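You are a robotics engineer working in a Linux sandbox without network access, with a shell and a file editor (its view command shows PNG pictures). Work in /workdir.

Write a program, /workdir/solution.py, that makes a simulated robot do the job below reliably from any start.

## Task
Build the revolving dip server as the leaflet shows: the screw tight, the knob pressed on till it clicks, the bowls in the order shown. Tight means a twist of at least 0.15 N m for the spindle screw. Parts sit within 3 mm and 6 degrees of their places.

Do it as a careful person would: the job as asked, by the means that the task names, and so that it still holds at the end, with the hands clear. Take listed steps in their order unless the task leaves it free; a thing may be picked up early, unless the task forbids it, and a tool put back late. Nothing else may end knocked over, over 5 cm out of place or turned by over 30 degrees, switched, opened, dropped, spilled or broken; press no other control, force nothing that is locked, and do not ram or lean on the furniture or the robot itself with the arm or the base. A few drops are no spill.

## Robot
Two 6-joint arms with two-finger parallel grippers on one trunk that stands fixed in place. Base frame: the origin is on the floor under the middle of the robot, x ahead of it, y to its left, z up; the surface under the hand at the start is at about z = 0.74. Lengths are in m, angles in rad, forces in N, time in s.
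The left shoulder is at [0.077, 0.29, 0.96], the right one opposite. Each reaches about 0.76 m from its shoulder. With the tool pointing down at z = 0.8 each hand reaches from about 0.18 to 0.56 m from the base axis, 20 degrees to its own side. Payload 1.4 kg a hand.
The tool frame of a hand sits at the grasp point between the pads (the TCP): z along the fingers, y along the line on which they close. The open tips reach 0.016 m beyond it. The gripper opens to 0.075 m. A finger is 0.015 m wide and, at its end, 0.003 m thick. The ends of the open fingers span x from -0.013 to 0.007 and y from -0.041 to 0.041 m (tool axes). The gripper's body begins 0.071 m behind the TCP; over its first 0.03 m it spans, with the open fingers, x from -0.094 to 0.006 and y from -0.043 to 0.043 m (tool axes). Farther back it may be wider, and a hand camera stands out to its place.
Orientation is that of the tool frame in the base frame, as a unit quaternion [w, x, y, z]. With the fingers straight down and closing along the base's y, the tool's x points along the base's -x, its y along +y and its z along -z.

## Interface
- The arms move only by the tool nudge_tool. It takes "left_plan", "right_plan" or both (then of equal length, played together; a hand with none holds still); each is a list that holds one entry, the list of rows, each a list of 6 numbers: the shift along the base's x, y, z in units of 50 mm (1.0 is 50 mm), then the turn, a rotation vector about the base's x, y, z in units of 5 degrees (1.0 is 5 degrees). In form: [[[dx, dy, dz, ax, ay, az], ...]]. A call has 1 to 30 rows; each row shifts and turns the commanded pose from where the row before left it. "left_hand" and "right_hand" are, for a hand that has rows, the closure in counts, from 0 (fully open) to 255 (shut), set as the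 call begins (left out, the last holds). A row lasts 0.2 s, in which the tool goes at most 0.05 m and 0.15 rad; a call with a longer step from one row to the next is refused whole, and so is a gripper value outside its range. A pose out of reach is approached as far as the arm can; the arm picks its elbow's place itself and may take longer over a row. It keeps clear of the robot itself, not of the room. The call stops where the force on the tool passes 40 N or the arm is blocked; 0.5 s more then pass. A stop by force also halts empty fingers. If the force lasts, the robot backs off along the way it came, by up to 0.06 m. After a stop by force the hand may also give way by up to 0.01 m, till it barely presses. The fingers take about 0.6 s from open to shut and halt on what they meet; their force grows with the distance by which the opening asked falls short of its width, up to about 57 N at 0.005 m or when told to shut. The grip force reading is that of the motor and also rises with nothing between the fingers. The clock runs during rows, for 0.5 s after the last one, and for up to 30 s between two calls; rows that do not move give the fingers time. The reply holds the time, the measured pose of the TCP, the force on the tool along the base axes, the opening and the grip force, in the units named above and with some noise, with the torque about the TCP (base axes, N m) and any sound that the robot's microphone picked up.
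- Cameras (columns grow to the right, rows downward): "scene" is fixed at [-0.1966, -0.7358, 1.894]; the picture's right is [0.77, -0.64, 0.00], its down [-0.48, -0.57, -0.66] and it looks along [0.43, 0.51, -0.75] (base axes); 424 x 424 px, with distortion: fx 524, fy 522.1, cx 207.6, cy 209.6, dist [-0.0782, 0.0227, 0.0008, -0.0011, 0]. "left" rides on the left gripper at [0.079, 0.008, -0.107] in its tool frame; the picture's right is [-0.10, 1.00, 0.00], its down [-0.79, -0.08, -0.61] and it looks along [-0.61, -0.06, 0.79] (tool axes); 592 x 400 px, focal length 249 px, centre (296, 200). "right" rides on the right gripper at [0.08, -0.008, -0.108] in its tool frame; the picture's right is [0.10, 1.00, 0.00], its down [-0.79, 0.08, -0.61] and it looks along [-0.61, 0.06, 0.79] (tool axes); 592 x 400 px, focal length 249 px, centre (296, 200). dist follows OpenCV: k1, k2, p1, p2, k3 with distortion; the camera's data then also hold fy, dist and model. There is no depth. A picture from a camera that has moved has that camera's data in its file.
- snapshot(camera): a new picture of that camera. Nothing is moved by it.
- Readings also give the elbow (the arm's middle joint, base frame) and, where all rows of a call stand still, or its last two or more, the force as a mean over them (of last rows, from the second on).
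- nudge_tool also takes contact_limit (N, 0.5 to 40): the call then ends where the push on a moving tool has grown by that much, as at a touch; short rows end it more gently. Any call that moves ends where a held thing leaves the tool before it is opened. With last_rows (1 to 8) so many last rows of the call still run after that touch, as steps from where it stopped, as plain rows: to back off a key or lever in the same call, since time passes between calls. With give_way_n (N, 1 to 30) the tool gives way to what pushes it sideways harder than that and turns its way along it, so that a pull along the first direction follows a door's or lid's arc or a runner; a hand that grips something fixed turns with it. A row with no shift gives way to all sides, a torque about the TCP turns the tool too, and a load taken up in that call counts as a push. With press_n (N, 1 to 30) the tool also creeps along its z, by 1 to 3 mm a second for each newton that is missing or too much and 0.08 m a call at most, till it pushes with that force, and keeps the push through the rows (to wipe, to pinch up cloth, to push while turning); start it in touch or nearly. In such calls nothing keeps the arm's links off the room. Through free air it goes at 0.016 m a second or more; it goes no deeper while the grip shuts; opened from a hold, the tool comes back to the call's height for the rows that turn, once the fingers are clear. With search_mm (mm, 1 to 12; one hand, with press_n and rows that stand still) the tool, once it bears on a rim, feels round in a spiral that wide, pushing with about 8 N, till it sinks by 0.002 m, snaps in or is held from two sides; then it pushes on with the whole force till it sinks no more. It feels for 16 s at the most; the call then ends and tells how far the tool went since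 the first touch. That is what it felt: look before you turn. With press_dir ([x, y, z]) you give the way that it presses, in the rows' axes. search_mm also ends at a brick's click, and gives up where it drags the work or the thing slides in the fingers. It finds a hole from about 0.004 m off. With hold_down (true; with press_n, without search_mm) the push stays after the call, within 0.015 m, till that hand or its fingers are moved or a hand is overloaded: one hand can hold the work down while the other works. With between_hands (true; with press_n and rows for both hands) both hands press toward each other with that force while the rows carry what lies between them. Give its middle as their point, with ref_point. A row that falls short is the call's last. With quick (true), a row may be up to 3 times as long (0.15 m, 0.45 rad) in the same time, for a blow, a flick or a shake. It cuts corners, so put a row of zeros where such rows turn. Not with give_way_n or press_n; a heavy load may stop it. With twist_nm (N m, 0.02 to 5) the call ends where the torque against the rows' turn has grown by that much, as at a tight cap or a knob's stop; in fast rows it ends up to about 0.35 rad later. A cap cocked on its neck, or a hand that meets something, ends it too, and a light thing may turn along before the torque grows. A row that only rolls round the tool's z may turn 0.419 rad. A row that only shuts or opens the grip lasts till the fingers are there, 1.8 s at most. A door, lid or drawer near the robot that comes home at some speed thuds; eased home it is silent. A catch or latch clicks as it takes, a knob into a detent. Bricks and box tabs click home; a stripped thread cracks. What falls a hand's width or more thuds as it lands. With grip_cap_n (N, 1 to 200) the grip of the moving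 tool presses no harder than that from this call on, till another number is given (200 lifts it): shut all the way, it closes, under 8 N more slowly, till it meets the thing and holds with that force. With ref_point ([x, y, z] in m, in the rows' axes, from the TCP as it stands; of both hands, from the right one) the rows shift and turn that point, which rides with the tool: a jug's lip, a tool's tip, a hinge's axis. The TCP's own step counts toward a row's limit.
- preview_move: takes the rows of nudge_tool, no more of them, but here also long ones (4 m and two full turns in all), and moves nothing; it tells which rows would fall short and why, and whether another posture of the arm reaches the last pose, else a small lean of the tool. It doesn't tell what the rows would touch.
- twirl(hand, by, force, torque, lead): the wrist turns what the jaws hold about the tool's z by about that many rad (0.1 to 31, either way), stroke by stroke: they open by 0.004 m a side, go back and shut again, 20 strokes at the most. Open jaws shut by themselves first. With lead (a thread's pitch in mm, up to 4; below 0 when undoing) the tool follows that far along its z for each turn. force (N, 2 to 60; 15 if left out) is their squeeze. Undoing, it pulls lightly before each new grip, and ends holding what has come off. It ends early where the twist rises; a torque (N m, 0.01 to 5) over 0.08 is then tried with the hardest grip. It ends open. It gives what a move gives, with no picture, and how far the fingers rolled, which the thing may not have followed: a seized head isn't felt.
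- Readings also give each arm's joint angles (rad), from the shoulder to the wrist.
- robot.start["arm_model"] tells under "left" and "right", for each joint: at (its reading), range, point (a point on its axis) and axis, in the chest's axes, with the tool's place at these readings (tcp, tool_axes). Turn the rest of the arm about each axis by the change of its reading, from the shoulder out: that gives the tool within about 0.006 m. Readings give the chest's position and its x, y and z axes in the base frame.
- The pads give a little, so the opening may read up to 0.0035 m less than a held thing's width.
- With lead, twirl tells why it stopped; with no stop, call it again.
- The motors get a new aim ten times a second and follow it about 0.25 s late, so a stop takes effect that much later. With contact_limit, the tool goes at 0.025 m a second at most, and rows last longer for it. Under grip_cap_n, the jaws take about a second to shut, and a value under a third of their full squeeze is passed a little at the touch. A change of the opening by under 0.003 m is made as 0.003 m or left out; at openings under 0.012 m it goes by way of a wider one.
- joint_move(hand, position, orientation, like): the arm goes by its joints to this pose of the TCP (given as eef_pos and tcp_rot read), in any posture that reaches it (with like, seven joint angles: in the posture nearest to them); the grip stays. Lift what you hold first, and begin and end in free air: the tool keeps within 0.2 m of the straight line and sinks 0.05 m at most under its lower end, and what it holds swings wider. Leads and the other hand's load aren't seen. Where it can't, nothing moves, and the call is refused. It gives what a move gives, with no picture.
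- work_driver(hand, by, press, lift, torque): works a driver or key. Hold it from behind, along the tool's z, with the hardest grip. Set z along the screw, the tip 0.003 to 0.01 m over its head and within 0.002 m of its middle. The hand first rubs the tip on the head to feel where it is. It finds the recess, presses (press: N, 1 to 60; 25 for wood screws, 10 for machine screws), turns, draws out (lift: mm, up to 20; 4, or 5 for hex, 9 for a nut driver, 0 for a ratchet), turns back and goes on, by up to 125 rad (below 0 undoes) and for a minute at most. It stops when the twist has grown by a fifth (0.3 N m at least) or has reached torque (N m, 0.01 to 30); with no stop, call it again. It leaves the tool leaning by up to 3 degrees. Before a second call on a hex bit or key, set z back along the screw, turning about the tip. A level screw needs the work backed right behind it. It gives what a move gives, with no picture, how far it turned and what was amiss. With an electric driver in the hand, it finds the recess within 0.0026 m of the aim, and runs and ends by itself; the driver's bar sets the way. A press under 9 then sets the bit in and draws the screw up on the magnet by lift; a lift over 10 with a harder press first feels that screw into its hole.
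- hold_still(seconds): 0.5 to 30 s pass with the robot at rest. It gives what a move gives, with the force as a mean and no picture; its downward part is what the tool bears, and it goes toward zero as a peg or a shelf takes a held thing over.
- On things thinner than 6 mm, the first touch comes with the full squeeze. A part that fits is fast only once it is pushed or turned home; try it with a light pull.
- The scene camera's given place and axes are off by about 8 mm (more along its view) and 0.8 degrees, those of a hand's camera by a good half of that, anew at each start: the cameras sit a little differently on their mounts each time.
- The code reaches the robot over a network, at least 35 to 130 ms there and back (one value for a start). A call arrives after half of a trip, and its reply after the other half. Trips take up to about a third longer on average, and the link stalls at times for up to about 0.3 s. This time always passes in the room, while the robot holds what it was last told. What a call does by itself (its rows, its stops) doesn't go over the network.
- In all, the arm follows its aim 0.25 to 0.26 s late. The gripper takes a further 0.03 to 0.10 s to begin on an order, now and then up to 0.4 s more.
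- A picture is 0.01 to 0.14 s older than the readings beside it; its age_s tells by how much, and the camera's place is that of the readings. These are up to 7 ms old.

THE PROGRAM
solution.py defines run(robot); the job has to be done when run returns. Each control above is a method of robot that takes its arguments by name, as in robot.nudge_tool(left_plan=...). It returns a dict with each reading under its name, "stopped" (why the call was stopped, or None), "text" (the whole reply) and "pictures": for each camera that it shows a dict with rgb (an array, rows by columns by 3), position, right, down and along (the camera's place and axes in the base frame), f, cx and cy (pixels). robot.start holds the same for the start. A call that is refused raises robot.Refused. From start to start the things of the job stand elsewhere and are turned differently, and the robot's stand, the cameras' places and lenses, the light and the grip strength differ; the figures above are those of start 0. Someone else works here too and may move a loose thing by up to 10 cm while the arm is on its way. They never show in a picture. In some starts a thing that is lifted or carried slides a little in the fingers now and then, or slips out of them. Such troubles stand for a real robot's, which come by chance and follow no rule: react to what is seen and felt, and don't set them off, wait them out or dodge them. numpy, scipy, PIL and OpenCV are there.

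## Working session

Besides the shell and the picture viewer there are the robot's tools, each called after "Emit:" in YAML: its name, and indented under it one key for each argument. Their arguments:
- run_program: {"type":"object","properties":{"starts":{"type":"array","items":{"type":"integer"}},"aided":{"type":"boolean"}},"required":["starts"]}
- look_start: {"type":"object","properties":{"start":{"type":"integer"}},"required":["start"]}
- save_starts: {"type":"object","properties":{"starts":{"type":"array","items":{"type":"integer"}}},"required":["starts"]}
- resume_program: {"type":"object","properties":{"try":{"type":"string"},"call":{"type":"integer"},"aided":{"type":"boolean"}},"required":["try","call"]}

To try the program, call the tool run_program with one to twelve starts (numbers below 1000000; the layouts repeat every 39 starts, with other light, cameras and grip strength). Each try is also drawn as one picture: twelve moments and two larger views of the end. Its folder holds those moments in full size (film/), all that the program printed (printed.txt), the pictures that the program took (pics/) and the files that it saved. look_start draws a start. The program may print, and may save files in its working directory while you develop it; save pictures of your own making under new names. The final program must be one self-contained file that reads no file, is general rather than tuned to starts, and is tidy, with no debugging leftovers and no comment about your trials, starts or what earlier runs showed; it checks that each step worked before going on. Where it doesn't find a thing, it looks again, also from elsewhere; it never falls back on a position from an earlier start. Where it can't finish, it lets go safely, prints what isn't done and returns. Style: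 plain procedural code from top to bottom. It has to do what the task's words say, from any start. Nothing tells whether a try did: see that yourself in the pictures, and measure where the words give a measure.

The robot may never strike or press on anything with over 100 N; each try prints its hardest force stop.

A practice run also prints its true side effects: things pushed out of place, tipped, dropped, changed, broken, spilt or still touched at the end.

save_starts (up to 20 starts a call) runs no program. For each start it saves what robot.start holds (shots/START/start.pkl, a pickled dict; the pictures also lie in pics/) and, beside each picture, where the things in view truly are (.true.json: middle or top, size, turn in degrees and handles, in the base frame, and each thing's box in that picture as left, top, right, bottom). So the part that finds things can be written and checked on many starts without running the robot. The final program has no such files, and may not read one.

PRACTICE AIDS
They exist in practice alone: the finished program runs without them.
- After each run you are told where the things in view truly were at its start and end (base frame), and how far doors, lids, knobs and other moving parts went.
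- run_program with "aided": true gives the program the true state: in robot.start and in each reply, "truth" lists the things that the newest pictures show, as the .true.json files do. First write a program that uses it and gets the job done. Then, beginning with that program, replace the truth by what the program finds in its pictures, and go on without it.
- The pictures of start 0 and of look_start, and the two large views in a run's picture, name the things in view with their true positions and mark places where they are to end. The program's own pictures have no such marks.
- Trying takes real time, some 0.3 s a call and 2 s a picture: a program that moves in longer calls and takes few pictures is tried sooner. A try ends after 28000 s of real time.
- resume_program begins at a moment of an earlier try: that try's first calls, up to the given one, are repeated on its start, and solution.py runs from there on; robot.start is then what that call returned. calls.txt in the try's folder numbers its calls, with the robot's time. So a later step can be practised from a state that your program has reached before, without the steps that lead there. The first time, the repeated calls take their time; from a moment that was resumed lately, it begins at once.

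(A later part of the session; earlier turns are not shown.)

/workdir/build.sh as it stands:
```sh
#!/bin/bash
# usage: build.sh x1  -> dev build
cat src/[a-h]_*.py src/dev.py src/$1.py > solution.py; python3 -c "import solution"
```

```bash
cd /workdir && cat src/a_arm.py src/b_move.py
```

```text
"""Builds the revolving dip server: glides, bush, top, washer, screw, knob, bowls."""
from functools import lru_cache
from types import SimpleNamespace as Bag

import cv2
import numpy as np
from scipy.optimize import least_squares, linear_sum_assignment
from scipy.spatial.transform import Rotation

W = Bag()  # what the program knows about the robot and the table


class Unfinished(Exception):
    """A step could not be done."""


class Slipped(Unfinished):
    """The fingers of a hand have lost what they held."""


# ---------------------------------------------------------------- geometry

UP = np.array([0.0, 0.0, 1.0])
DOWN = np.diag([-1.0, 1.0, -1.0])
DEG = np.pi / 180
TABLE, MAT = 0.740, 0.749


def turn(vector):
    return cv2.Rodrigues(np.asarray(vector, float))[0]


def turn_vector(R):
    return Rotation.from_matrix(R).as_rotvec()


def rx(a):
    c, s = np.cos(a), np.sin(a)
    return np.array([[1, 0, 0], [0, c, -s], [0, s, c]])


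def ry(a):
    c, s = np.cos(a), np.sin(a)
    return np.array([[c, 0, s], [0, 1, 0], [-s, 0, c]])


def rz(a):
    c, s = np.cos(a), np.sin(a)
    return np.array([[c, -s, 0], [s, c, 0], [0, 0, 1]])


def norm(v):
    return float(np.linalg.norm(v))


def unit(v):
    return np.asarray(v, float) / max(norm(v), 1e-12)


def wrap(a, period=2 * np.pi):
    return (a + period / 2) % period - period / 2


def heading(a):
    return np.array([np.cos(a), np.sin(a), 0.0])


def at_height(p, z):
    return np.array([p[0], p[1], z])


def apart(p, q):
    return float(np.hypot(p[0] - q[0], p[1] - q[1]))


def attitude(yaw, tilt):
    """Tool axes with level jaws: the camera trails along yaw, the fingers lean forward by tilt."""
    return rz(yaw) @ ry(-tilt) @ DOWN


def angles_of(R):
    yaw = np.arctan2(-R[0, 1], R[1, 1])
    return yaw, np.arctan2(heading(yaw) @ R[:, 2], -R[2, 2])


def lean_of(R):
    """How far a part's axis leans from upright, and which way."""
    return np.arccos(np.clip(R[2, 2], -1, 1)), np.arctan2(R[1, 2], R[0, 2])


# ---------------------------------------------------------------- arm model

SIDE = {"left": 1, "right": -1}
UPPER, FORE, BEND, WRIST, HAND, ASIDE = 0.264, 0.2522, 0.2402, 0.074, 0.166, 0.0444
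JOINT_LOW = np.array([-2.0, -1.3, 0.55, -1.38, -1.35, -1.88])
JOINT_HIGH = np.array([2.0, 1.9, 2.9, 1.39, 1.35, 1.88])


def shoulder(hand):
    return np.array([0.06, 0.3 * SIDE[hand], 0.96])


def bearing(hand, p):
    d = p - shoulder(hand)
    return np.arctan2(d[1], d[0])


def forward(hand, q):
    """Tool pose at joint angles (yaw, shoulder, elbow, pitch, swing, roll)."""
    plane, fore = rz(q[0]), q[1] + q[2] - BEND
    pitch = plane @ ry(q[1] + q[2] + q[3] - np.pi)
    R = pitch @ rx(q[4]) @ rz(q[5]) @ DOWN
    wrist = [0.02 + UPPER * np.sin(q[1]) + FORE * np.sin(fore), 0, UPPER * np.cos(q[1]) + FORE * np.cos(fore)]
    return shoulder(hand) + plane @ wrist - WRIST * pitch[:, 2] + R @ [ASIDE, 0, HAND], R


def inverse(hand, p, R):
    """Joint angles for a tool pose; a stretched arm where the pose is too far."""
    w = p - R @ [ASIDE, 0, HAND] - shoulder(hand)
    yaw = np.arctan2(w[1], w[0])
    M = rz(-yaw) @ R @ DOWN
    pitch = np.arctan2(M[0, 2], M[2, 2])
    r, z = np.hypot(w[0], w[1]) - 0.02 + WRIST * np.sin(pitch), w[2] + WRIST * np.cos(pitch)
    elbow = np.arccos(np.clip((r * r + z * z - UPPER ** 2 - FORE ** 2) / (2 * UPPER * FORE), -1, 1))
    lift = np.arctan2(r, z) - np.arctan2(FORE * np.sin(elbow), UPPER + FORE * np.cos(elbow))
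    return np.array([yaw, lift, elbow + BEND, pitch + np.pi - lift - elbow - BEND,
                     -np.arcsin(np.clip(M[1, 2], -1, 1)), np.arctan2(M[1, 0], M[1, 1])])


def joint_error(q, model):
    """True less read joint angles: six offsets, and sag under the arm's weight."""
    pitch = np.sin(q[1] + q[2] + q[3] - np.pi)
    upper, fore = np.sin(q[1]) - 0.6, np.sin(q[1] + q[2] - BEND) - 0.9
    sag = model[6:10] * [upper + 0.5 * fore - 0.15 * pitch, fore - 0.3 * pitch, -pitch, -np.sin(q[4])]
    return model[:6] + np.r_[0, sag, 0]


def true_angles(hand, p, R):
    """Joint angles for a true tool pose, given the shift and lean of the arm's stand."""
    model = W.arm[hand].model
    lean = rx(model[19]) @ ry(model[20])
    return inverse(hand, shoulder(hand) + lean.T @ (p - model[16:19] - shoulder(hand)), lean.T @ R)


def motor_angles(hand, p, R):
    """What the motors must read for the tool to be truly at this pose."""
    q = true_angles(hand, p, R)
    return q - joint_error(q, W.arm[hand].model)


def slack(hand, p, R):
    """How far the nearest joint is from its limit at this pose; below zero it is out of reach."""
    q = true_angles(hand, p, R)
    motors = q - joint_error(q, W.arm[hand].model)
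    return min((motors - JOINT_LOW).min(), (JOINT_HIGH - motors).min(), q[2] - JOINT_LOW[2])


def read_angles(hand):
    a, s = W.reply[hand + "_joint angles"], SIDE[hand]
    return np.array([-s * a[0], a[1], a[3], a[4], s * (a[5] - np.pi / 2), s * a[6]])


def read_pose(hand):
    w, x, y, z = W.reply[hand + "_tcp_rot"]
    return np.array(W.reply[hand + "_eef_pos"]), Rotation.from_quat([x, y, z, w]).as_matrix()


def corrected(hand, q, p, R, model):
    """Carries a pose that was read at joint angles q over to where it truly is."""
    p0, R0 = forward(hand, q)
    p1, R1 = forward(hand, q + joint_error(q, model))
    lean = rx(model[19]) @ ry(model[20])
    return shoulder(hand) + model[16:19] + lean @ (p1 + R1 @ R0.T @ (p - p0) - shoulder(hand)), lean @ R1 @ R0.T @ R


def tool_pose(hand):
    return corrected(hand, read_angles(hand), *read_pose(hand), W.arm[hand].model)


def opening(hand):
    return W.reply[hand + "_grip_width"]


# ---------------------------------------------------------------- maps of the table

CELL = 0.0025
GRID_X, GRID_Y = np.arange(0.1, 0.85, CELL), np.arange(-0.65, 0.72, CELL)


def cell(grid, points):
    """Values of a map of the table under points."""
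    i = np.clip(((points[..., 0] - GRID_X[0]) / CELL + 0.5).astype(int), 0, len(GRID_X) - 1)
    j = np.clip(((points[..., 1] - GRID_Y[0]) / CELL + 0.5).astype(int), 0, len(GRID_Y) - 1)
    return grid[i, j]


def near(p, radius):
    return (GRID_X[:, None] - p[0]) ** 2 + (GRID_Y - p[1]) ** 2 < radius ** 2


def disc(radius, inner=-1.0):
    s = np.arange(-int(radius), int(radius) + 1)
    r = np.hypot(s[:, None], s)
    mask = ((r <= radius) & (r > inner)).astype(np.float32)
    return mask / mask.sum()


def average(values, kernel):
    return cv2.filter2D(values.astype(np.float32), -1, kernel, borderType=cv2.BORDER_CONSTANT)


def spread(grid, distance):
    """Each cell takes the highest value within a distance or, below zero, the lowest."""
    kernel = (disc(abs(distance) / CELL + 0.01) > 0).astype(np.uint8)
    return (cv2.dilate if distance > 0 else cv2.erode)(grid.astype(np.float32), kernel)


def grown(mask, distance):
    return spread(mask, distance) > 0


def elbow_room(mask):
    """How far each cell of a mask is from the mask's edge."""
    return cv2.distanceTransform(np.pad(mask, 1).astype(np.uint8), cv2.DIST_L2, 5)[1:-1, 1:-1] * CELL


def circle(radius, z, count=36, x=0.0, y=0.0):
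    a = (np.arange(count) + 0.5) * 2 * np.pi / count
    return np.c_[x + radius * np.cos(a), y + radius * np.sin(a), np.full(count, z)]


# ---------------------------------------------------------------- the hand's shape, in tool axes

CAMERA = np.array([0.079, 0, -0.107])
FINGER_EDGES = [[(-4.8, 0, 15.8), (-17, 0, 3), (-55, 0, -39.5)], [(-4.8, 2.6, 15.8), (-17, 4, 3), (-55, 4, -39.5)],
                [(0, 0, 15.8), (5.8, 0, 15.8), (5.8, 0, -60)],
                [(0, 2.6, 15.8), (5.8, 2.6, 15.8), (5.6, 7.5, -10.7), (5.5, 21.5, -43.5), (6, 30, -62)]]
FINGER_POINTS = np.vstack([np.linspace(a, b, 2 + int(norm(np.subtract(a, b)) / 8))
                           for edge in FINGER_EDGES for a, b in zip(edge, edge[1:])]) / 1000
BODY_POINTS = np.vstack(
    [[(x, y, -0.064) for x in np.linspace(-0.098, 0.012, 9) for y in np.linspace(-0.048, 0.048, 7)],
     [(x, y, z) for x in (-0.098, 0.014) for y in np.linspace(-0.05, 0.05, 7) for z in (-0.08, -0.1, -0.12)]]
    + [circle(r, z, 10, x) for r, z, x in ((0.012, -0.085, 0.079), (0.026, -0.1, 0.079), (0.026, -0.12, 0.085),
                                           (0.018, -0.105, 0.045), (0.045, -0.17, -0.044))])


@lru_cache(64)
def hand_points(width):
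    finger = FINGER_POINTS + [0, width / 2, 0]
    return np.vstack([finger, finger * [1, -1, 1], BODY_POINTS])


# ---------------------------------------------------------------- motion

RUN_UP = np.array([0.022, 0.04, 0.04, -0.08, -0.025, 0])  # each joint comes from the side that a descent keeps
LAG = np.array([3, 14, 5, -7, -5, 0]) / 1000
STIFFNESS = np.array([80, 80, 80, 10, 10, 10])


def send(hand, rows, width=None, **options):
    """One nudge_tool call; rows are shifts in m and turns in rad. False if it ended early."""
    arm = W.arm[hand]
    options[hand + "_plan"] = [[[float(v) for v in np.r_[r[:3] / 0.05, r[3:] / (5 * DEG)]] for r in rows]]
    if width is not None:
        options[hand + "_hand"] = int(round(255 * (1 - np.clip(width / 0.075, 0, 1))))
    W.reply = W.robot.nudge_tool(**options)
    text = W.reply["text"]
    if W.reply["stopped"] or "out of reach" in text:
        arm.command = read_pose(hand)
    else:
        for r in rows:
            arm.command = arm.command[0] + r[:3], turn(r[3:]) @ arm.command[1]
    W.heard += [line for line in text.splitlines() if line.startswith("heard")]
    if arm.held and (opening(hand) < 0.4 * arm.held.width or "left the tool" in text):
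        raise Slipped(f"the {arm.held.kind} slipped from the fingers")
    return not W.reply["stopped"] and "robot's body" not in text


def still(count):
    return [np.zeros(6)] * count


def rows_to(start, goal, pace):
    shift, spin = goal[0] - start[0], turn_vector(goal[1] @ start[1].T)
    count = int(max(1, np.ceil(norm(shift) / pace), np.ceil(norm(spin) / 0.125)))
    return [np.r_[shift, spin] / count] * count


def drive(hand, joints, pace=0.04, **options):
    """Commands the arm through sets of joint angles; False if it was stopped."""
    last, rows = W.arm[hand].command, []
    for q in joints:
        goal = forward(hand, np.clip(q, JOINT_LOW - 0.04, JOINT_HIGH + 0.03))
        rows += rows_to(last, goal, pace)
        last = goal
    return all(send(hand, rows[i:i + 30], **options) for i in range(0, len(rows), 30))


def follow(hand, poses, pace=0.04, **options):
    """Moves the tool through true poses; False if it was stopped."""
    return drive(hand, [motor_angles(hand, p, R) + W.arm[hand].lag for p, R in poses], pace, **options)


def sink(hand, depth, pace=0.004):
    """Lowers the tool straight down; False if it was stopped."""
    count = int(np.clip(np.ceil(abs(depth) / pace), 1, 30))
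    return send(hand, [np.r_[0, 0, -depth / count, 0, 0, 0]] * count)


def lower(hand, depth):
    """Lowers the tool in short stages till it has gone a depth or is held up."""
    start, stages = tool_pose(hand)[0][2], int(max(1, np.ceil(depth / 0.012)))
    for k in range(1, stages + 1):
        if not sink(hand, depth / stages) or start - tool_pose(hand)[0][2] < k * depth / stages - 0.006:
            break


def pulled_in(hand, p, R):
    """The place nearest to p, toward the shoulder or else away from it, that the tool reaches."""
    for back in np.r_[np.arange(0, 0.15, 0.004), -np.arange(0, 0.1, 0.004)]:
        q = p - back * heading(bearing(hand, p))
        if slack(hand, q, R) > -0.02:
            return q
    return p


def rise(hand, height):
    """Lifts the tool straight up till it has gained a height, as far as its reach allows."""
    (p, R), aim = tool_pose(hand), 0.0
    for _ in range(3):
        short = p[2] + height - tool_pose(hand)[0][2]
        if short < 0.004:
            break
        follow(hand, [(pulled_in(hand, p + (aim + s * (short + 0.005)) * UP, R), R) for s in (0.5, 1)], 0.009)
        aim += short + 0.005


def back_off(hand):
    """After a stop, brings all joints back into their range in one step and draws up, and away from the body."""
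    last, (p, R) = W.arm[hand].command, forward(hand, np.clip(read_angles(hand), JOINT_LOW, JOINT_HIGH))
    away = np.r_[0.012 * ("robot's body" in W.reply["text"]), 0, 0.005, 0, 0, 0]
    send(hand, [np.r_[p + 0.015 * UP - last[0], turn_vector(R @ last[1].T)]] + still(1) + [away] * 4, quick=True)


def arc(hand, start, goal, floor):
    """Poses on a way round the shoulder from one pose to another, no lower than floor."""
    ends = []
    for p, R in (start, goal):
        yaw, tilt = angles_of(R)
        side = bearing(hand, p)
        ends.append(np.array([side, apart(p, shoulder(hand)), max(p[2], floor), wrap(yaw - side), tilt]))
    change = ends[1] - ends[0]
    length = norm(change[:3] * [max(ends[0][1], ends[1][1]), 1, 1])
    poses = []
    for s in np.linspace(0, 1, int(max(length / 0.034, norm([change[0] + change[3], change[4]]) / 0.115)) + 2):
        side, r, z, veer, tilt = ends[0] + s * change
        R = attitude(side + veer, tilt)
        poses.append((pulled_in(hand, at_height(shoulder(hand) + r * heading(side), z), R), R))
    return poses


def travel(hand, p, R):
    """Takes the tool to a pose, no higher than it must go to clear all things; False if its way is barred."""
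    arm, other = W.arm[hand], "left" if hand == "right" else "right"
    if not W.arm[other].parked:
        park(other)
    arm.parked = False
    points = hand_points(opening(hand))
    if arm.held:
        points = np.vstack([points, arm.held.p + arm.held.hull @ arm.held.R.T])
    heights = spread(relief(), 0.02) + 0.02
    for _ in range(2):
        start, floor = tool_pose(hand), 0.0
        way = arc(hand, start, (p, R), floor)
        for place, axes in (pose for a, b in zip(way, way[1:]) for pose in (a, ((a[0] + b[0]) / 2, a[1]), b)):
            body = place + points @ axes.T
            floor = max(floor, place[2] + (cell(heights, body) - body[:, 2]).max())
        way = arc(hand, start, (p, R), floor)
        way = way[:1] * (1 + (floor > start[0][2] + 0.005)) + way[1:] + way[-1:] * int(floor > p[2] + 0.005)
        if follow(hand, way + [(pulled_in(hand, p, R), R)], 0.018 if arm.held else 0.04):
            return True
        back_off(hand)
    return False


def park(hand):
    W.arm["left"].parked = W.arm["right"].parked = True
    if not any(travel(hand, np.array([x, 0.41 * SIDE[hand], 0.96]), attitude(0.2 * SIDE[hand], 5 * DEG)) for x in (0.28, 0.32)):
        raise Unfinished(f"the {hand} arm is blocked")
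    W.arm[hand].parked = True


def approach(hand, p, R, within):
    """Comes to a pose from above, always the same way, and learns by how much the joints lag."""
    arm, q = W.arm[hand], motor_angles(hand, p, R)
    for gain in (0.9, 0.6, 0.6):
        if not drive(hand, [q + arm.lag - s * RUN_UP for s in (1, 1, 0.65, 0.3, 0, 0)]):
            return False
        lag = arm.lag + gain * (q - inverse(hand, *read_pose(hand))) * [1, 1, 1, 1, 1, 0]
        arm.lag = np.clip(lag, -0.07, 0.07)
        miss = tool_pose(hand)[0] - p
        note('   approach', (rz(bearing(hand, p)).T @ miss * 1e3).round(1))  #D
        if norm(miss * [1, 1, 0.35]) < within:
            break
    return True


def clicked():
    return any("snap" in sound or "click" in sound for sound in W.heard)


def press(hand, forces):
    """Pushes straight down with rising force till a click is heard, then eases off."""
    rest, q = inverse(hand, *W.arm[hand].command), read_angles(hand)
    lever = np.array([forward(hand, q + dq)[0][2] - forward(hand, q)[0][2] for dq in 1e-4 * np.eye(6)]) / 1e-4
    for force in forces:
        if clicked() or not drive(hand, [rest - force * lever / STIFFNESS] * 2, 0.005):
            break
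        st(hand, 'press %d' % force)  #D
    drive(hand, [rest] * 2, 0.01)
```

```bash
cd /workdir && timeout 560 python3 pl.py 3 13 21 30 17 27 2>&1 | cut -c1-420
```

```text
017_start13 [ 0.439 -0.049  0.74 ] [0.384 0.006 0.74 ] 712 0.076 0.000
   glide l 38 [ 34 -25 -25]>[0.33 0.16]L; glide l 16 [-33  45 -35]>[0.26 0.07]; screw r 11 [-31 -25  55] 29s
017_start17 [0.433 0.045 0.74 ] [0.418 0.045 0.74 ] 524 0.014 0.000
   bush l 20 [26 -5 -5]>[0.26 0.16]L; bush l 13 [ -9 -30  60] 24s
017_start21 [ 0.55  -0.019  0.74 ] [0.44  0.006 0.74 ] 442 0.159 0.041
   screw r 35 [25 40 40]>[0.35 0.14]L; screw l 10 [ 58 -25  55]; bowl r 12 [20 45 45]; bowl r 14 [15 50 50] 12s
017_start27 [0.468 0.105 0.74 ] [0.383 0.08  0.74 ] 297 0.076 0.000
   glide l 41 [ 5 25 25]>[0.32 0.29]L; glide l 16 [ 48  40 -35]>[0.31 0.28]; screw r 14 [ -7  45 -35]; bowl r 10 [-100   20   20] 24s
017_start3 [0.364 0.091 0.74 ] [0.364 0.091 0.74 ] 762 0.000 0.000
   screw r 30 [61 25 25]>[ 0.4  -0.11]L; screw r 11 [-60 -20  60] 13s
017_start30 [0.47  0.125 0.74 ] [0.39  0.075 0.74 ] 299 0.091 0.000
   bush l 19 [26  0  0]>[0.28 0.19]L; bush l 12 [ 41 -35  55]; screw r 17 [17 10 10]>[ 0.33 -0.38]L 24s
```

```bash
cd /workdir && ./build.sh xf && cat src/xf.py && cat src/dev.py && cat rep.py
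```

```text
def run(robot): dev_run(robot, _run)


# ---- development logging
import pickle, time, traceback, zlib, base64
LOG, NOTES, VIEWS, CHECK = [], [], [], []
def note(*a):
    with np.printoptions(precision=4, suppress=True, linewidth=200):
        NOTES.append('[%d] ' % getattr(getattr(W, 'robot', 0), 'n', 0) + ' '.join(('%.4f' % x) if isinstance(x, float) else str(x) for x in a).replace('array', ''))
def extra(r): return [x for x in r['text'].split('\n') if not x.startswith(('left_','right_','t:','chest','right joints','left joints','stops so far','stopped in row'))]
class Spy:
    def __init__(s, robot): s.r = robot; s.start = robot.start; s.Refused = robot.Refused; s.n = 0; s.truth = robot.start.get('truth')
    def __getattr__(s, name):
        def call(**k):
            r = getattr(s.r, name)(**k); s.n += 1
            if r.get('truth'): s.truth = r['truth']
            LOG.append(dict(n=s.n, call=name, args=k, r={a: b for a, b in r.items() if a not in ('pictures', 'text', 'truth')}, extra=extra(r)))
            if name != 'snapshot' and (extra(r) or r['stopped']): note('!', str(r['stopped']).replace('; the commanded pose is now the measured one', ''), extra(r))
            return r
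        return call
_look = look
def look(hand):
    v = _look(hand)
    d = {k: getattr(v, k) for k in ('hand', 'q', 'tool', 'width', 'f', 'mount', 'centre')}
    held = W.arm[hand].held
    d.update(n=W.robot.n, model=W.arm[hand].model.copy(), truth=W.robot.truth, tag=traceback.extract_stack()[-2].name + '/' + traceback.extract_stack()[-3].name,
             held=held and Bag(**vars(held)), base=getattr(W, 'base', None), yaw=getattr(W, 'base_yaw', None), fitted=list(W.fitted))
    VIEWS.append(d); v.n = W.robot.n
    return v
def true(name): return [t for t in W.robot.truth or [] if name in t['name'].split()[-1]]
def truth(label, kind, part, goal=None):
    """believed against true place of a part, relative to the server if a goal is given"""
    if part is None or not true(kind): return note('  ', label, kind, 'unseen' if part else 'NONE', *([] if goal is None else ['believed', ((part.p - goal) * 1e3).round(1)]))
    c = part.p + part.R[:, 2] * KINDS[kind].height / 2
    t = min(true(kind), key=lambda t: norm(c - t['centre']))
    out = ['err', ((c - t['centre']) * 1e3).round(1), 'tilt', t['tilt'], round(lean_of(part.R)[0] / DEG), 'z', t['foot_top_z']]
    b = true('base') or true('top')
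    if goal is not None and b:
        seat = at_height(np.array(b[0]['centre']) + goal - W.base, goal[2])
        out += ['believed', ((part.p - goal) * 1e3).round(1), 'true', ((t['centre'] - part.R[:, 2] * KINDS[kind].height / 2 - seat) * 1e3).round(1)]
    note('  ', label, kind, *out)
def st(hand, label):
    note('  ', label, hand, (tool_pose(hand)[0] * 1e3).round(1), 'F', W.reply[hand + '_force'], 'w', opening(hand), 'gf', W.reply[hand + '_finger_force'])
def checkpoint(label):
    S = {k: v for k, v in vars(W).items() if k not in ('robot', 'reply', 'sightings', 'landmarks', 'costs', 'obstacles')}
    S['loose'] = [Bag(**{k: v for k, v in vars(p).items() if k not in ('seen', 'view')}) for p in W.loose]
    CHECK.append((W.robot.n, label, zlib.compress(pickle.dumps(S), 9))); note('=====', len(CHECK) - 1, label, 't=%.0f' % W.reply['t'])
def restore(robot, n, blob):
    vars(W).update(pickle.loads(zlib.decompress(base64.b64decode(blob)))); W.robot, W.reply = robot, robot.start; robot.n = n
    if 'left_eef_pos' not in W.reply: W.reply = robot.hold_still(seconds=.5)
def dev_run(robot, job):
    t0 = time.time()
    try:
        job(Spy(robot))
    except Exception:
        note(traceback.format_exc()); print(traceback.format_exc()[-500:])
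    finally:
        note('real time', time.time() - t0)
        open('notes.txt', 'w').write('\n'.join(NOTES) + '\n')
        pickle.dump(dict(log=LOG, views=VIEWS, truth0=robot.start.get('truth'), models={h: W.arm[h].model for h in SIDE}, check=CHECK,
                         tints={h: getattr(W.arm[h], 'tint', None) for h in SIDE},
                         sightings=[(v.n, p, R) for v, p, R in getattr(W, 'sightings', [])],
                         mounts={h: (W.arm[h].mount, W.arm[h].mount_weight) for h in SIDE}), open('log.pkl', 'wb'))
_run = run
import sys,glob,re,os
for r in sorted((r for a in sys.argv[1:] for r in glob.glob('/workdir/runs/'+a)),key=lambda r:(r.split('_')[0],int(r.split('start')[1]))):
    if not os.path.exists(r+'/notes.txt'): print(r,'no notes'); continue
    N=open(r+'/notes.txt').read().split('\n'); ev=[]; kind=''; low=0
    for n in N:
        m=re.match(r'\[(\d+)\] *(.*)',n)
        if not m: 
            if 'Error' in n: ev.append(n[:100])
            continue
        c,t=m.groups()
        if t.startswith('move'):
            kind=t.split()[1]; low=0
            if not t.endswith('None'): ev.append(c+':stage '+kind)
        if re.match('lowered (?!left|right)',t):
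            low+=1
            if low>1: ev.append(c+':retry '+kind)
        if re.match('SLIPPED|NOT |NO WAY|EMPTY|MISSED|SEARCH|dragged',t) or 'NONE' in t: ev.append(c+':'+re.sub(r'\s+',' ',t)[:46])
        if t.startswith('!') and not re.search('torque grew|heard: snap|left the tool',t): ev.append(c+':'+re.sub(r'stopped in row|None|\(.*? hand\)|hand out of reach, approached as far as the arm can|the arm would|\s+(?=\s)','',t)[:70])
    st=[n.split() for n in N if '] stroke' in n]
    P=open(r+'/printed.txt').read().strip().split('\n')[-1][:70]
    print(os.path.basename(r),'|',P,'|',N[-2].split()[0],'%.0fs'%float(N[-2].split()[-1]),'strokes',[s[2] for s in st[-4:]],st[-1][3] if st else '','snap' if any('heard: snap' in n for n in N) else '')
    if ev: print('    ','; '.join(ev[:int(os.environ.get('N',14))]),'...' if len(ev)>int(os.environ.get('N',14)) else '')
```

Emit:
run_program:
  starts: [3,13,21,17,30]
  aided: true

```text
start 3: the program ran to its end; ended at 1369 s after 880 calls; force stops 0; side effects: none; picture: runs/022_start3/film.png
truly, at the start (base frame, m): server base middle [0.368, 0.091, 0.772], turned 166.0 degrees; ball glide middle [0.223, 0.518, 0.759], turned 36.0 degrees; ball glide middle [0.265, 0.426, 0.759], turned 44.0 degrees; ball glide middle [0.235, 0.383, 0.759], turned 27.0 degrees; ball glide middle [0.242, 0.343, 0.759], turned -90.0 degrees; ball glide middle [0.242, 0.285, 0.759], turned -90.0 degrees; ball glide middle [0.297, 0.282, 0.759], turned -90.0 degrees; spindle bush middle [0.259, -0.072, 0.772], turned -177.0 degrees; server top middle [0.458, 0.486, 0.765], turned 60.0 degrees; stepped washer middle [0.253, -0.174, 0.759], turned -90.0 degrees; walnut dip bowl middle [0.405, -0.191,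 0.764], turned -111.0 degrees; cherry dip bowl middle [0.532, -0.31, 0.764], turned 100.0 degrees; purpleheart dip bowl middle [0.503, -0.081, 0.764], turned -68.0 degrees; oak dip bowl middle [0.418, -0.3, 0.764], turned -90.0 degrees; padauk dip bowl middle [0.498, -0.195, 0.764], turned -116.0 degrees; spindle screw middle [0.25, -0.284, 0.754], turned -82.0 degrees
truly, at the end (base frame, m): server base middle [0.369, 0.091, 0.772], turned 166.0 degrees; server top middle [0.37, 0.091, 0.791], turned -2.0 degrees; walnut dip bowl middle [0.42, 0.153, 0.796], turned -113.0 degrees; cherry dip bowl middle [0.325, 0.157, 0.796], turned 174.0 degrees; purpleheart dip bowl middle [0.293, 0.07, 0.796], turned -56.0 degrees; oak dip bowl middle [0.367, 0.011, 0.796], turned -19.0 degrees; padauk dip bowl middle [0.445, 0.063, 0.796], turned -105.0 degrees; dome knob middle [0.37, 0.091, 0.815], turned -77.0 degrees; blue tee hex key middle [0.33, -0.254, 0.797], turned -90.0 degrees; first server parts board middle [0.38, 0.4, 0.744], turned -90.0 degrees; second server parts board middle [0.378, -0.205, 0.764], turned -90.0 degrees
The dip server is built.

start 13: the program ran to its end; ended at 1719 s after 1026 calls; force stops 0; side effects: none; picture: runs/022_start13/film.png
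truly, at the start (base frame, m): server base middle [0.452, -0.049, 0.772], turned 3.0 degrees; ball glide middle [0.196, 0.203, 0.751], turned 91.0 degrees; ball glide middle [0.242, 0.307, 0.759], turned -90.0 degrees; ball glide middle [0.242, 0.25, 0.759], turned -90.0 degrees; ball glide middle [0.275, 0.173, 0.759], turned 36.0 degrees; ball glide middle [0.222, 0.123, 0.759], turned -72.0 degrees; ball glide middle [0.275, 0.128, 0.759], turned 80.0 degrees; spindle bush middle [0.225, -0.374, 0.772], turned -162.0 degrees; server top middle [0.433, 0.302, 0.765], turned -96.0 degrees; stepped washer middle [0.257, -0.304, 0.759], turned -91.0 degrees; walnut dip bowl middle [0.321, -0.291, 0.764], turned -28.0 degrees; cherry dip bowl middle [0.505, -0.433, 0.764], turned -91.0 degrees; purpleheart dip bowl middle [0.473, -0.257, 0.764], turned 51.0 degrees; oak dip bowl middle [0.38, -0.466, 0.764], turned 4.0 degrees; padauk dip bowl middle [0.506, -0.343, 0.764], turned -91.0 degrees; spindle screw middle [0.37, -0.371, 0.754], turned -168.0 degrees
truly, at the end (base frame, m): server base middle [0.399, 0.008, 0.772], turned 4.0 degrees; ball glide middle [0.196, 0.203, 0.751], turned 91.0 degrees; ball glide middle [0.359, 0.066, 0.764], turned 150.0 degrees; ball glide middle [0.329, 0.002, 0.764], turned 150.0 degrees; ball glide middle [0.429, 0.071, 0.764], turned 66.0 degrees; ball glide middle [0.368, -0.055, 0.764], turned -117.0 degrees; ball glide middle [0.468, 0.013, 0.764], turned 110.0 degrees; spindle bush middle [0.225, -0.374, 0.772], turned -162.0 degrees; server top middle [0.433, 0.302, 0.765], turned -96.0 degrees; stepped washer middle [0.257, -0.304, 0.759], turned -91.0 degrees; walnut dip bowl middle [0.321, -0.291, 0.764],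 turned -28.0 degrees; cherry dip bowl middle [0.505, -0.433, 0.764], turned -91.0 degrees; purpleheart dip bowl middle [0.473, -0.257, 0.764], turned 51.0 degrees; oak dip bowl middle [0.38, -0.466, 0.764], turned 4.0 degrees; padauk dip bowl middle [0.506, -0.343, 0.764], turned -91.0 degrees; spindle screw middle [0.37, -0.371, 0.754], turned -168.0 degrees
Not done: the glide could not be fitted

start 21: the program ran to its end; ended at 1588 s after 1042 calls; force stops 0; side effects: none; picture: runs/022_start21/film.png
truly, at the start (base frame, m): server base middle [0.528, -0.023, 0.772], turned -83.0 degrees; ball glide middle [0.402, 0.361, 0.759], turned -86.0 degrees; ball glide middle [0.406, 0.303, 0.759], turned -86.0 degrees; ball glide middle [0.439, 0.155, 0.759], turned 99.0 degrees; ball glide middle [0.638, 0.151, 0.759], turned 63.0 degrees; ball glide middle [0.542, 0.141, 0.759], turned 44.0 degrees; ball glide middle [0.495, 0.139, 0.759], turned -20.0 degrees; spindle bush middle [0.371, -0.397, 0.772], turned -149.0 degrees; server top middle [0.6, 0.352, 0.765], turned 151.0 degrees; stepped washer middle [0.405, -0.31, 0.759], turned -90.0 degrees; walnut dip bowl middle [0.646, -0.276, 0.764], turned 2.0 degrees; cherry dip bowl middle [0.669, -0.47, 0.764], turned 176.0 degrees; purpleheart dip bowl middle [0.666, -0.201, 0.764], turned 3.0 degrees; oak dip bowl middle [0.57, -0.435, 0.764], turned -90.0 degrees; padauk dip bowl middle [0.556, -0.332, 0.764], turned 40.0 degrees; spindle screw middle [0.438, -0.356, 0.754], turned -89.0 degrees
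truly, at the end (base frame, m): server base middle [0.421, 0.002, 0.772], turned -95.0 degrees; server top middle [0.422, 0.002, 0.791], turned 96.0 degrees; walnut dip bowl middle [0.438, 0.08, 0.796], turned 95.0 degrees; cherry dip bowl middle [0.352, 0.041, 0.796], turned -138.0 degrees; purpleheart dip bowl middle [0.363, -0.051, 0.796], turned 33.0 degrees; oak dip bowl middle [0.455, -0.071, 0.796], turned -76.0 degrees; padauk dip bowl middle [0.502, 0.01, 0.796], turned 132.0 degrees; dome knob middle [0.422, 0.002, 0.814], turned -30.0 degrees; blue tee hex key middle [0.482, -0.39, 0.797], turned -90.0 degrees; second server parts board middle [0.53, -0.34, 0.764], turned -90.0 degrees; first server parts board middle [0.548, 0.257, 0.744], turned -86.0 degrees; workshop drawing middle [0.39, 0.78, 0.88], its own corners [[0.478, 0.686, 0.88], [0.449, 0.894, 0.88], [0.302, 0.874, 0.88], [0.331, 0.666, 0.88]], 100% lying open; finishing pyramid middle [0.619, 0.657, 0.9], turned 90.0 degrees
The dip server is built.

start 17: the program ran to its end; ended at 1621 s after 1031 calls; force stops 0; side effects: none; picture: runs/022_start17/film.png
truly, at the start (base frame, m): server base middle [0.441, 0.047, 0.772], turned -94.0 degrees; ball glide middle [0.276, 0.463, 0.759], turned -164.0 degrees; ball glide middle [0.28, 0.38, 0.759], turned -62.0 degrees; ball glide middle [0.324, 0.353, 0.759], turned -35.0 degrees; ball glide middle [0.449, 0.213, 0.759], turned -100.0 degrees; ball glide middle [0.306, 0.298, 0.759], turned -89.0 degrees; ball glide middle [0.347, 0.232, 0.759], turned -90.0 degrees; spindle bush middle [0.256, -0.076, 0.75], turned 54.0 degrees; server top middle [0.503, 0.367, 0.765], turned 3.0 degrees; stepped washer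 middle [0.305, -0.21, 0.759], turned -90.0 degrees; walnut dip bowl middle [0.47, -0.245, 0.764], turned -90.0 degrees; cherry dip bowl middle [0.585, -0.325, 0.764], turned -117.0 degrees; purpleheart dip bowl middle [0.479, -0.146, 0.764], turned 90.0 degrees; oak dip bowl middle [0.47, -0.335, 0.764], turned -90.0 degrees; padauk dip bowl middle [0.555, -0.245, 0.764], turned -90.0 degrees; spindle screw middle [0.305, -0.28, 0.762], turned -90.0 degrees
truly, at the end (base frame, m): server base middle [0.443, 0.047, 0.772], turned -93.0 degrees; server top middle [0.443, 0.048, 0.791], turned -41.0 degrees; stepped washer middle [0.443, 0.047, 0.81], turned -105.0 degrees; walnut dip bowl middle [0.45, 0.129, 0.796], turned 30.0 degrees; cherry dip bowl middle [0.369, 0.079, 0.796], turned -64.0 degrees; purpleheart dip bowl middle [0.391, -0.012, 0.796], turned 118.0 degrees; oak dip bowl middle [0.484, -0.02, 0.796], turned -76.0 degrees; padauk dip bowl middle [0.521, 0.067, 0.796], turned -28.0 degrees; spindle screw middle [0.443, 0.047, 0.809], turned 55.0 degrees; dome knob middle [0.443, 0.048, 0.815], turned 5.0 degrees; blue tee hex key middle [0.382, -0.29, 0.797], turned -90.0 degrees; first server parts board middle [0.43, 0.35, 0.744], turned -90.0 degrees; second server parts board middle [0.43, -0.24, 0.764], turned -90.0 degrees
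The dip server is built.

start 30: the program ran to its end; ended at 1439 s after 959 calls; force stops 0; side effects: none; picture: runs/022_start30/film.png
truly, at the start (base frame, m): server base middle [0.476, 0.12, 0.772], turned -9.0 degrees; ball glide middle [0.333, 0.527, 0.759], turned -102.0 degrees; ball glide middle [0.353, 0.432, 0.759], turned -105.0 degrees; ball glide middle [0.339, 0.392, 0.759], turned -89.0 degrees; ball glide middle [0.341, 0.315, 0.759], turned 21.0 degrees; ball glide middle [0.341, 0.277, 0.759], turned -89.0 degrees; ball glide middle [0.396, 0.275, 0.759], turned -89.0 degrees; spindle bush middle [0.294, -0.04, 0.75], turned -119.0 degrees; server top middle [0.574, 0.405, 0.765], turned -90.0 degrees; stepped washer middle [0.355, -0.16, 0.759], turned -90.0 degrees; walnut dip bowl middle [0.537, -0.14, 0.764], turned 176.0 degrees; cherry dip bowl middle [0.354, -0.294, 0.764], turned -127.0 degrees; purpleheart dip bowl middle [0.603, -0.32, 0.764], turned -138.0 degrees; oak dip bowl middle [0.467, -0.326, 0.764], turned -172.0 degrees; padauk dip bowl middle [0.605, -0.195, 0.764], turned -90.0 degrees; spindle screw middle [0.442, -0.129, 0.754], turned 165.0 degrees
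truly, at the end (base frame, m): server base middle [0.37, 0.088, 0.772], turned 10.0 degrees; server top middle [0.37, 0.088, 0.791], turned -141.0 degrees; stepped washer middle [0.369, 0.088, 0.81], turned -66.0 degrees; walnut dip bowl middle [0.412, 0.156, 0.796], turned -122.0 degrees; cherry dip bowl middle [0.318, 0.151, 0.796], turned -36.0 degrees; purpleheart dip bowl middle [0.295, 0.06, 0.796], turned -83.0 degrees; oak dip bowl middle [0.374, 0.009, 0.796], turned -84.0 degrees; padauk dip bowl middle [0.448, 0.068, 0.796], turned -92.0 degrees; spindle screw middle [0.37, 0.088, 0.809], turned -18.0 degrees; dome knob middle [0.37, 0.088, 0.815], turned -19.0 degrees; blue tee hex key middle [0.432, -0.24, 0.797], turned -90.0 degrees; first server parts board middle [0.477, 0.395, 0.744], turned -89.0 degrees; second server parts board middle [0.48, -0.19, 0.764], turned -90.0 degrees
The dip server is built.
```

```bash
cd /workdir && N=30 python3 rep.py '022*'
```

```text
022_start3 | The dip server is built. | [880] 1953s strokes ['85', '43', '48', '61'] 5.99 snap
     383:stage screw; 752:retry bowl; 792:refind bowl NONE; 792:SEARCH bowl 
022_start13 | Not done: the glide could not be fitted | [1026] 1962s strokes []  
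     114:dragged [0.382 0.0083 0.74 ] [0.3835 0.0053 0.; 155:retry glide; 298:NO WAY glide [([0.7343, 0.1049, 0.751 ])]; 298:SEARCH glide; 363:NO WAY glide [([0.7305, 0.102 , 0.751 ])]; 363:SEARCH glide; 415:NO WAY glide []; 415:SEARCH glide; 473:NO WAY glide [([0.1747, 0.204 , 0.7513])]; 473:SEARCH glide; 525:NO WAY glide []; 525:SEARCH glide; 577:NO WAY glide []; 577:SEARCH glide; 629:NO WAY glide [([0.1387, 0.4897, 0.7509])]; 629:SEARCH glide; 681:NO WAY glide []; 681:SEARCH glide; 733:NO WAY glide []; 733:SEARCH glide; 789:NO WAY glide [([ 0.1578, -0.2333, 0.7511])]; 789:SEARCH glide; 853:NO WAY glide [([0.7231, 0.0943, 0.7509])]; 853:SEARCH glide; 905:NO WAY glide []; 905:SEARCH glide; 960:NO WAY glide [([0.1378, 0.282 , 0.7509])]; 960:SEARCH glide; 1025:NO WAY glide [([0.7323, 0.1037, 0.7508])] 
022_start17 | The dip server is built. | [1031] 2246s strokes ['70', '32', '45', '48'] 5.87 snap
     279:stage bush; 332:NOT IN bush; 447:NO WAY screw []; 447:SEARCH screw; 499:stage screw; 506:refind screw NONE; 506:SEARCH screw; 558:stage screw; 563:refind screw NONE; 563:SEARCH screw 
022_start21 | The dip server is built. | [1042] 2230s strokes ['85', '46', '48', '51'] 5.97 snap
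     111:dragged [0.4404 0.0069 0.74 ] [0.444 0.0058 0.; 318:retry glide; 328:retry glide; 338:retry glide; 458:retry washer; 470:retry washer; 475:stage screw; 480:refind screw NONE; 480:SEARCH screw; 532:stage screw; 951:refind bowl NONE; 951:SEARCH bowl 
022_start30 | The dip server is built. | [959] 2174s strokes ['86', '46', '53', '58'] 6.01 snap
     111:dragged [0.3876 0.0729 0.74 ] [0.388 0.0739 0.; 290:stage bush; 343:retry bush; 355:retry bush; 367:retry bush; 379:retry bush; 391:retry bush; 399:retry bush; 406:retry bush; 407:NOT IN bush; 519:retry washer; 524:stage screw 
```

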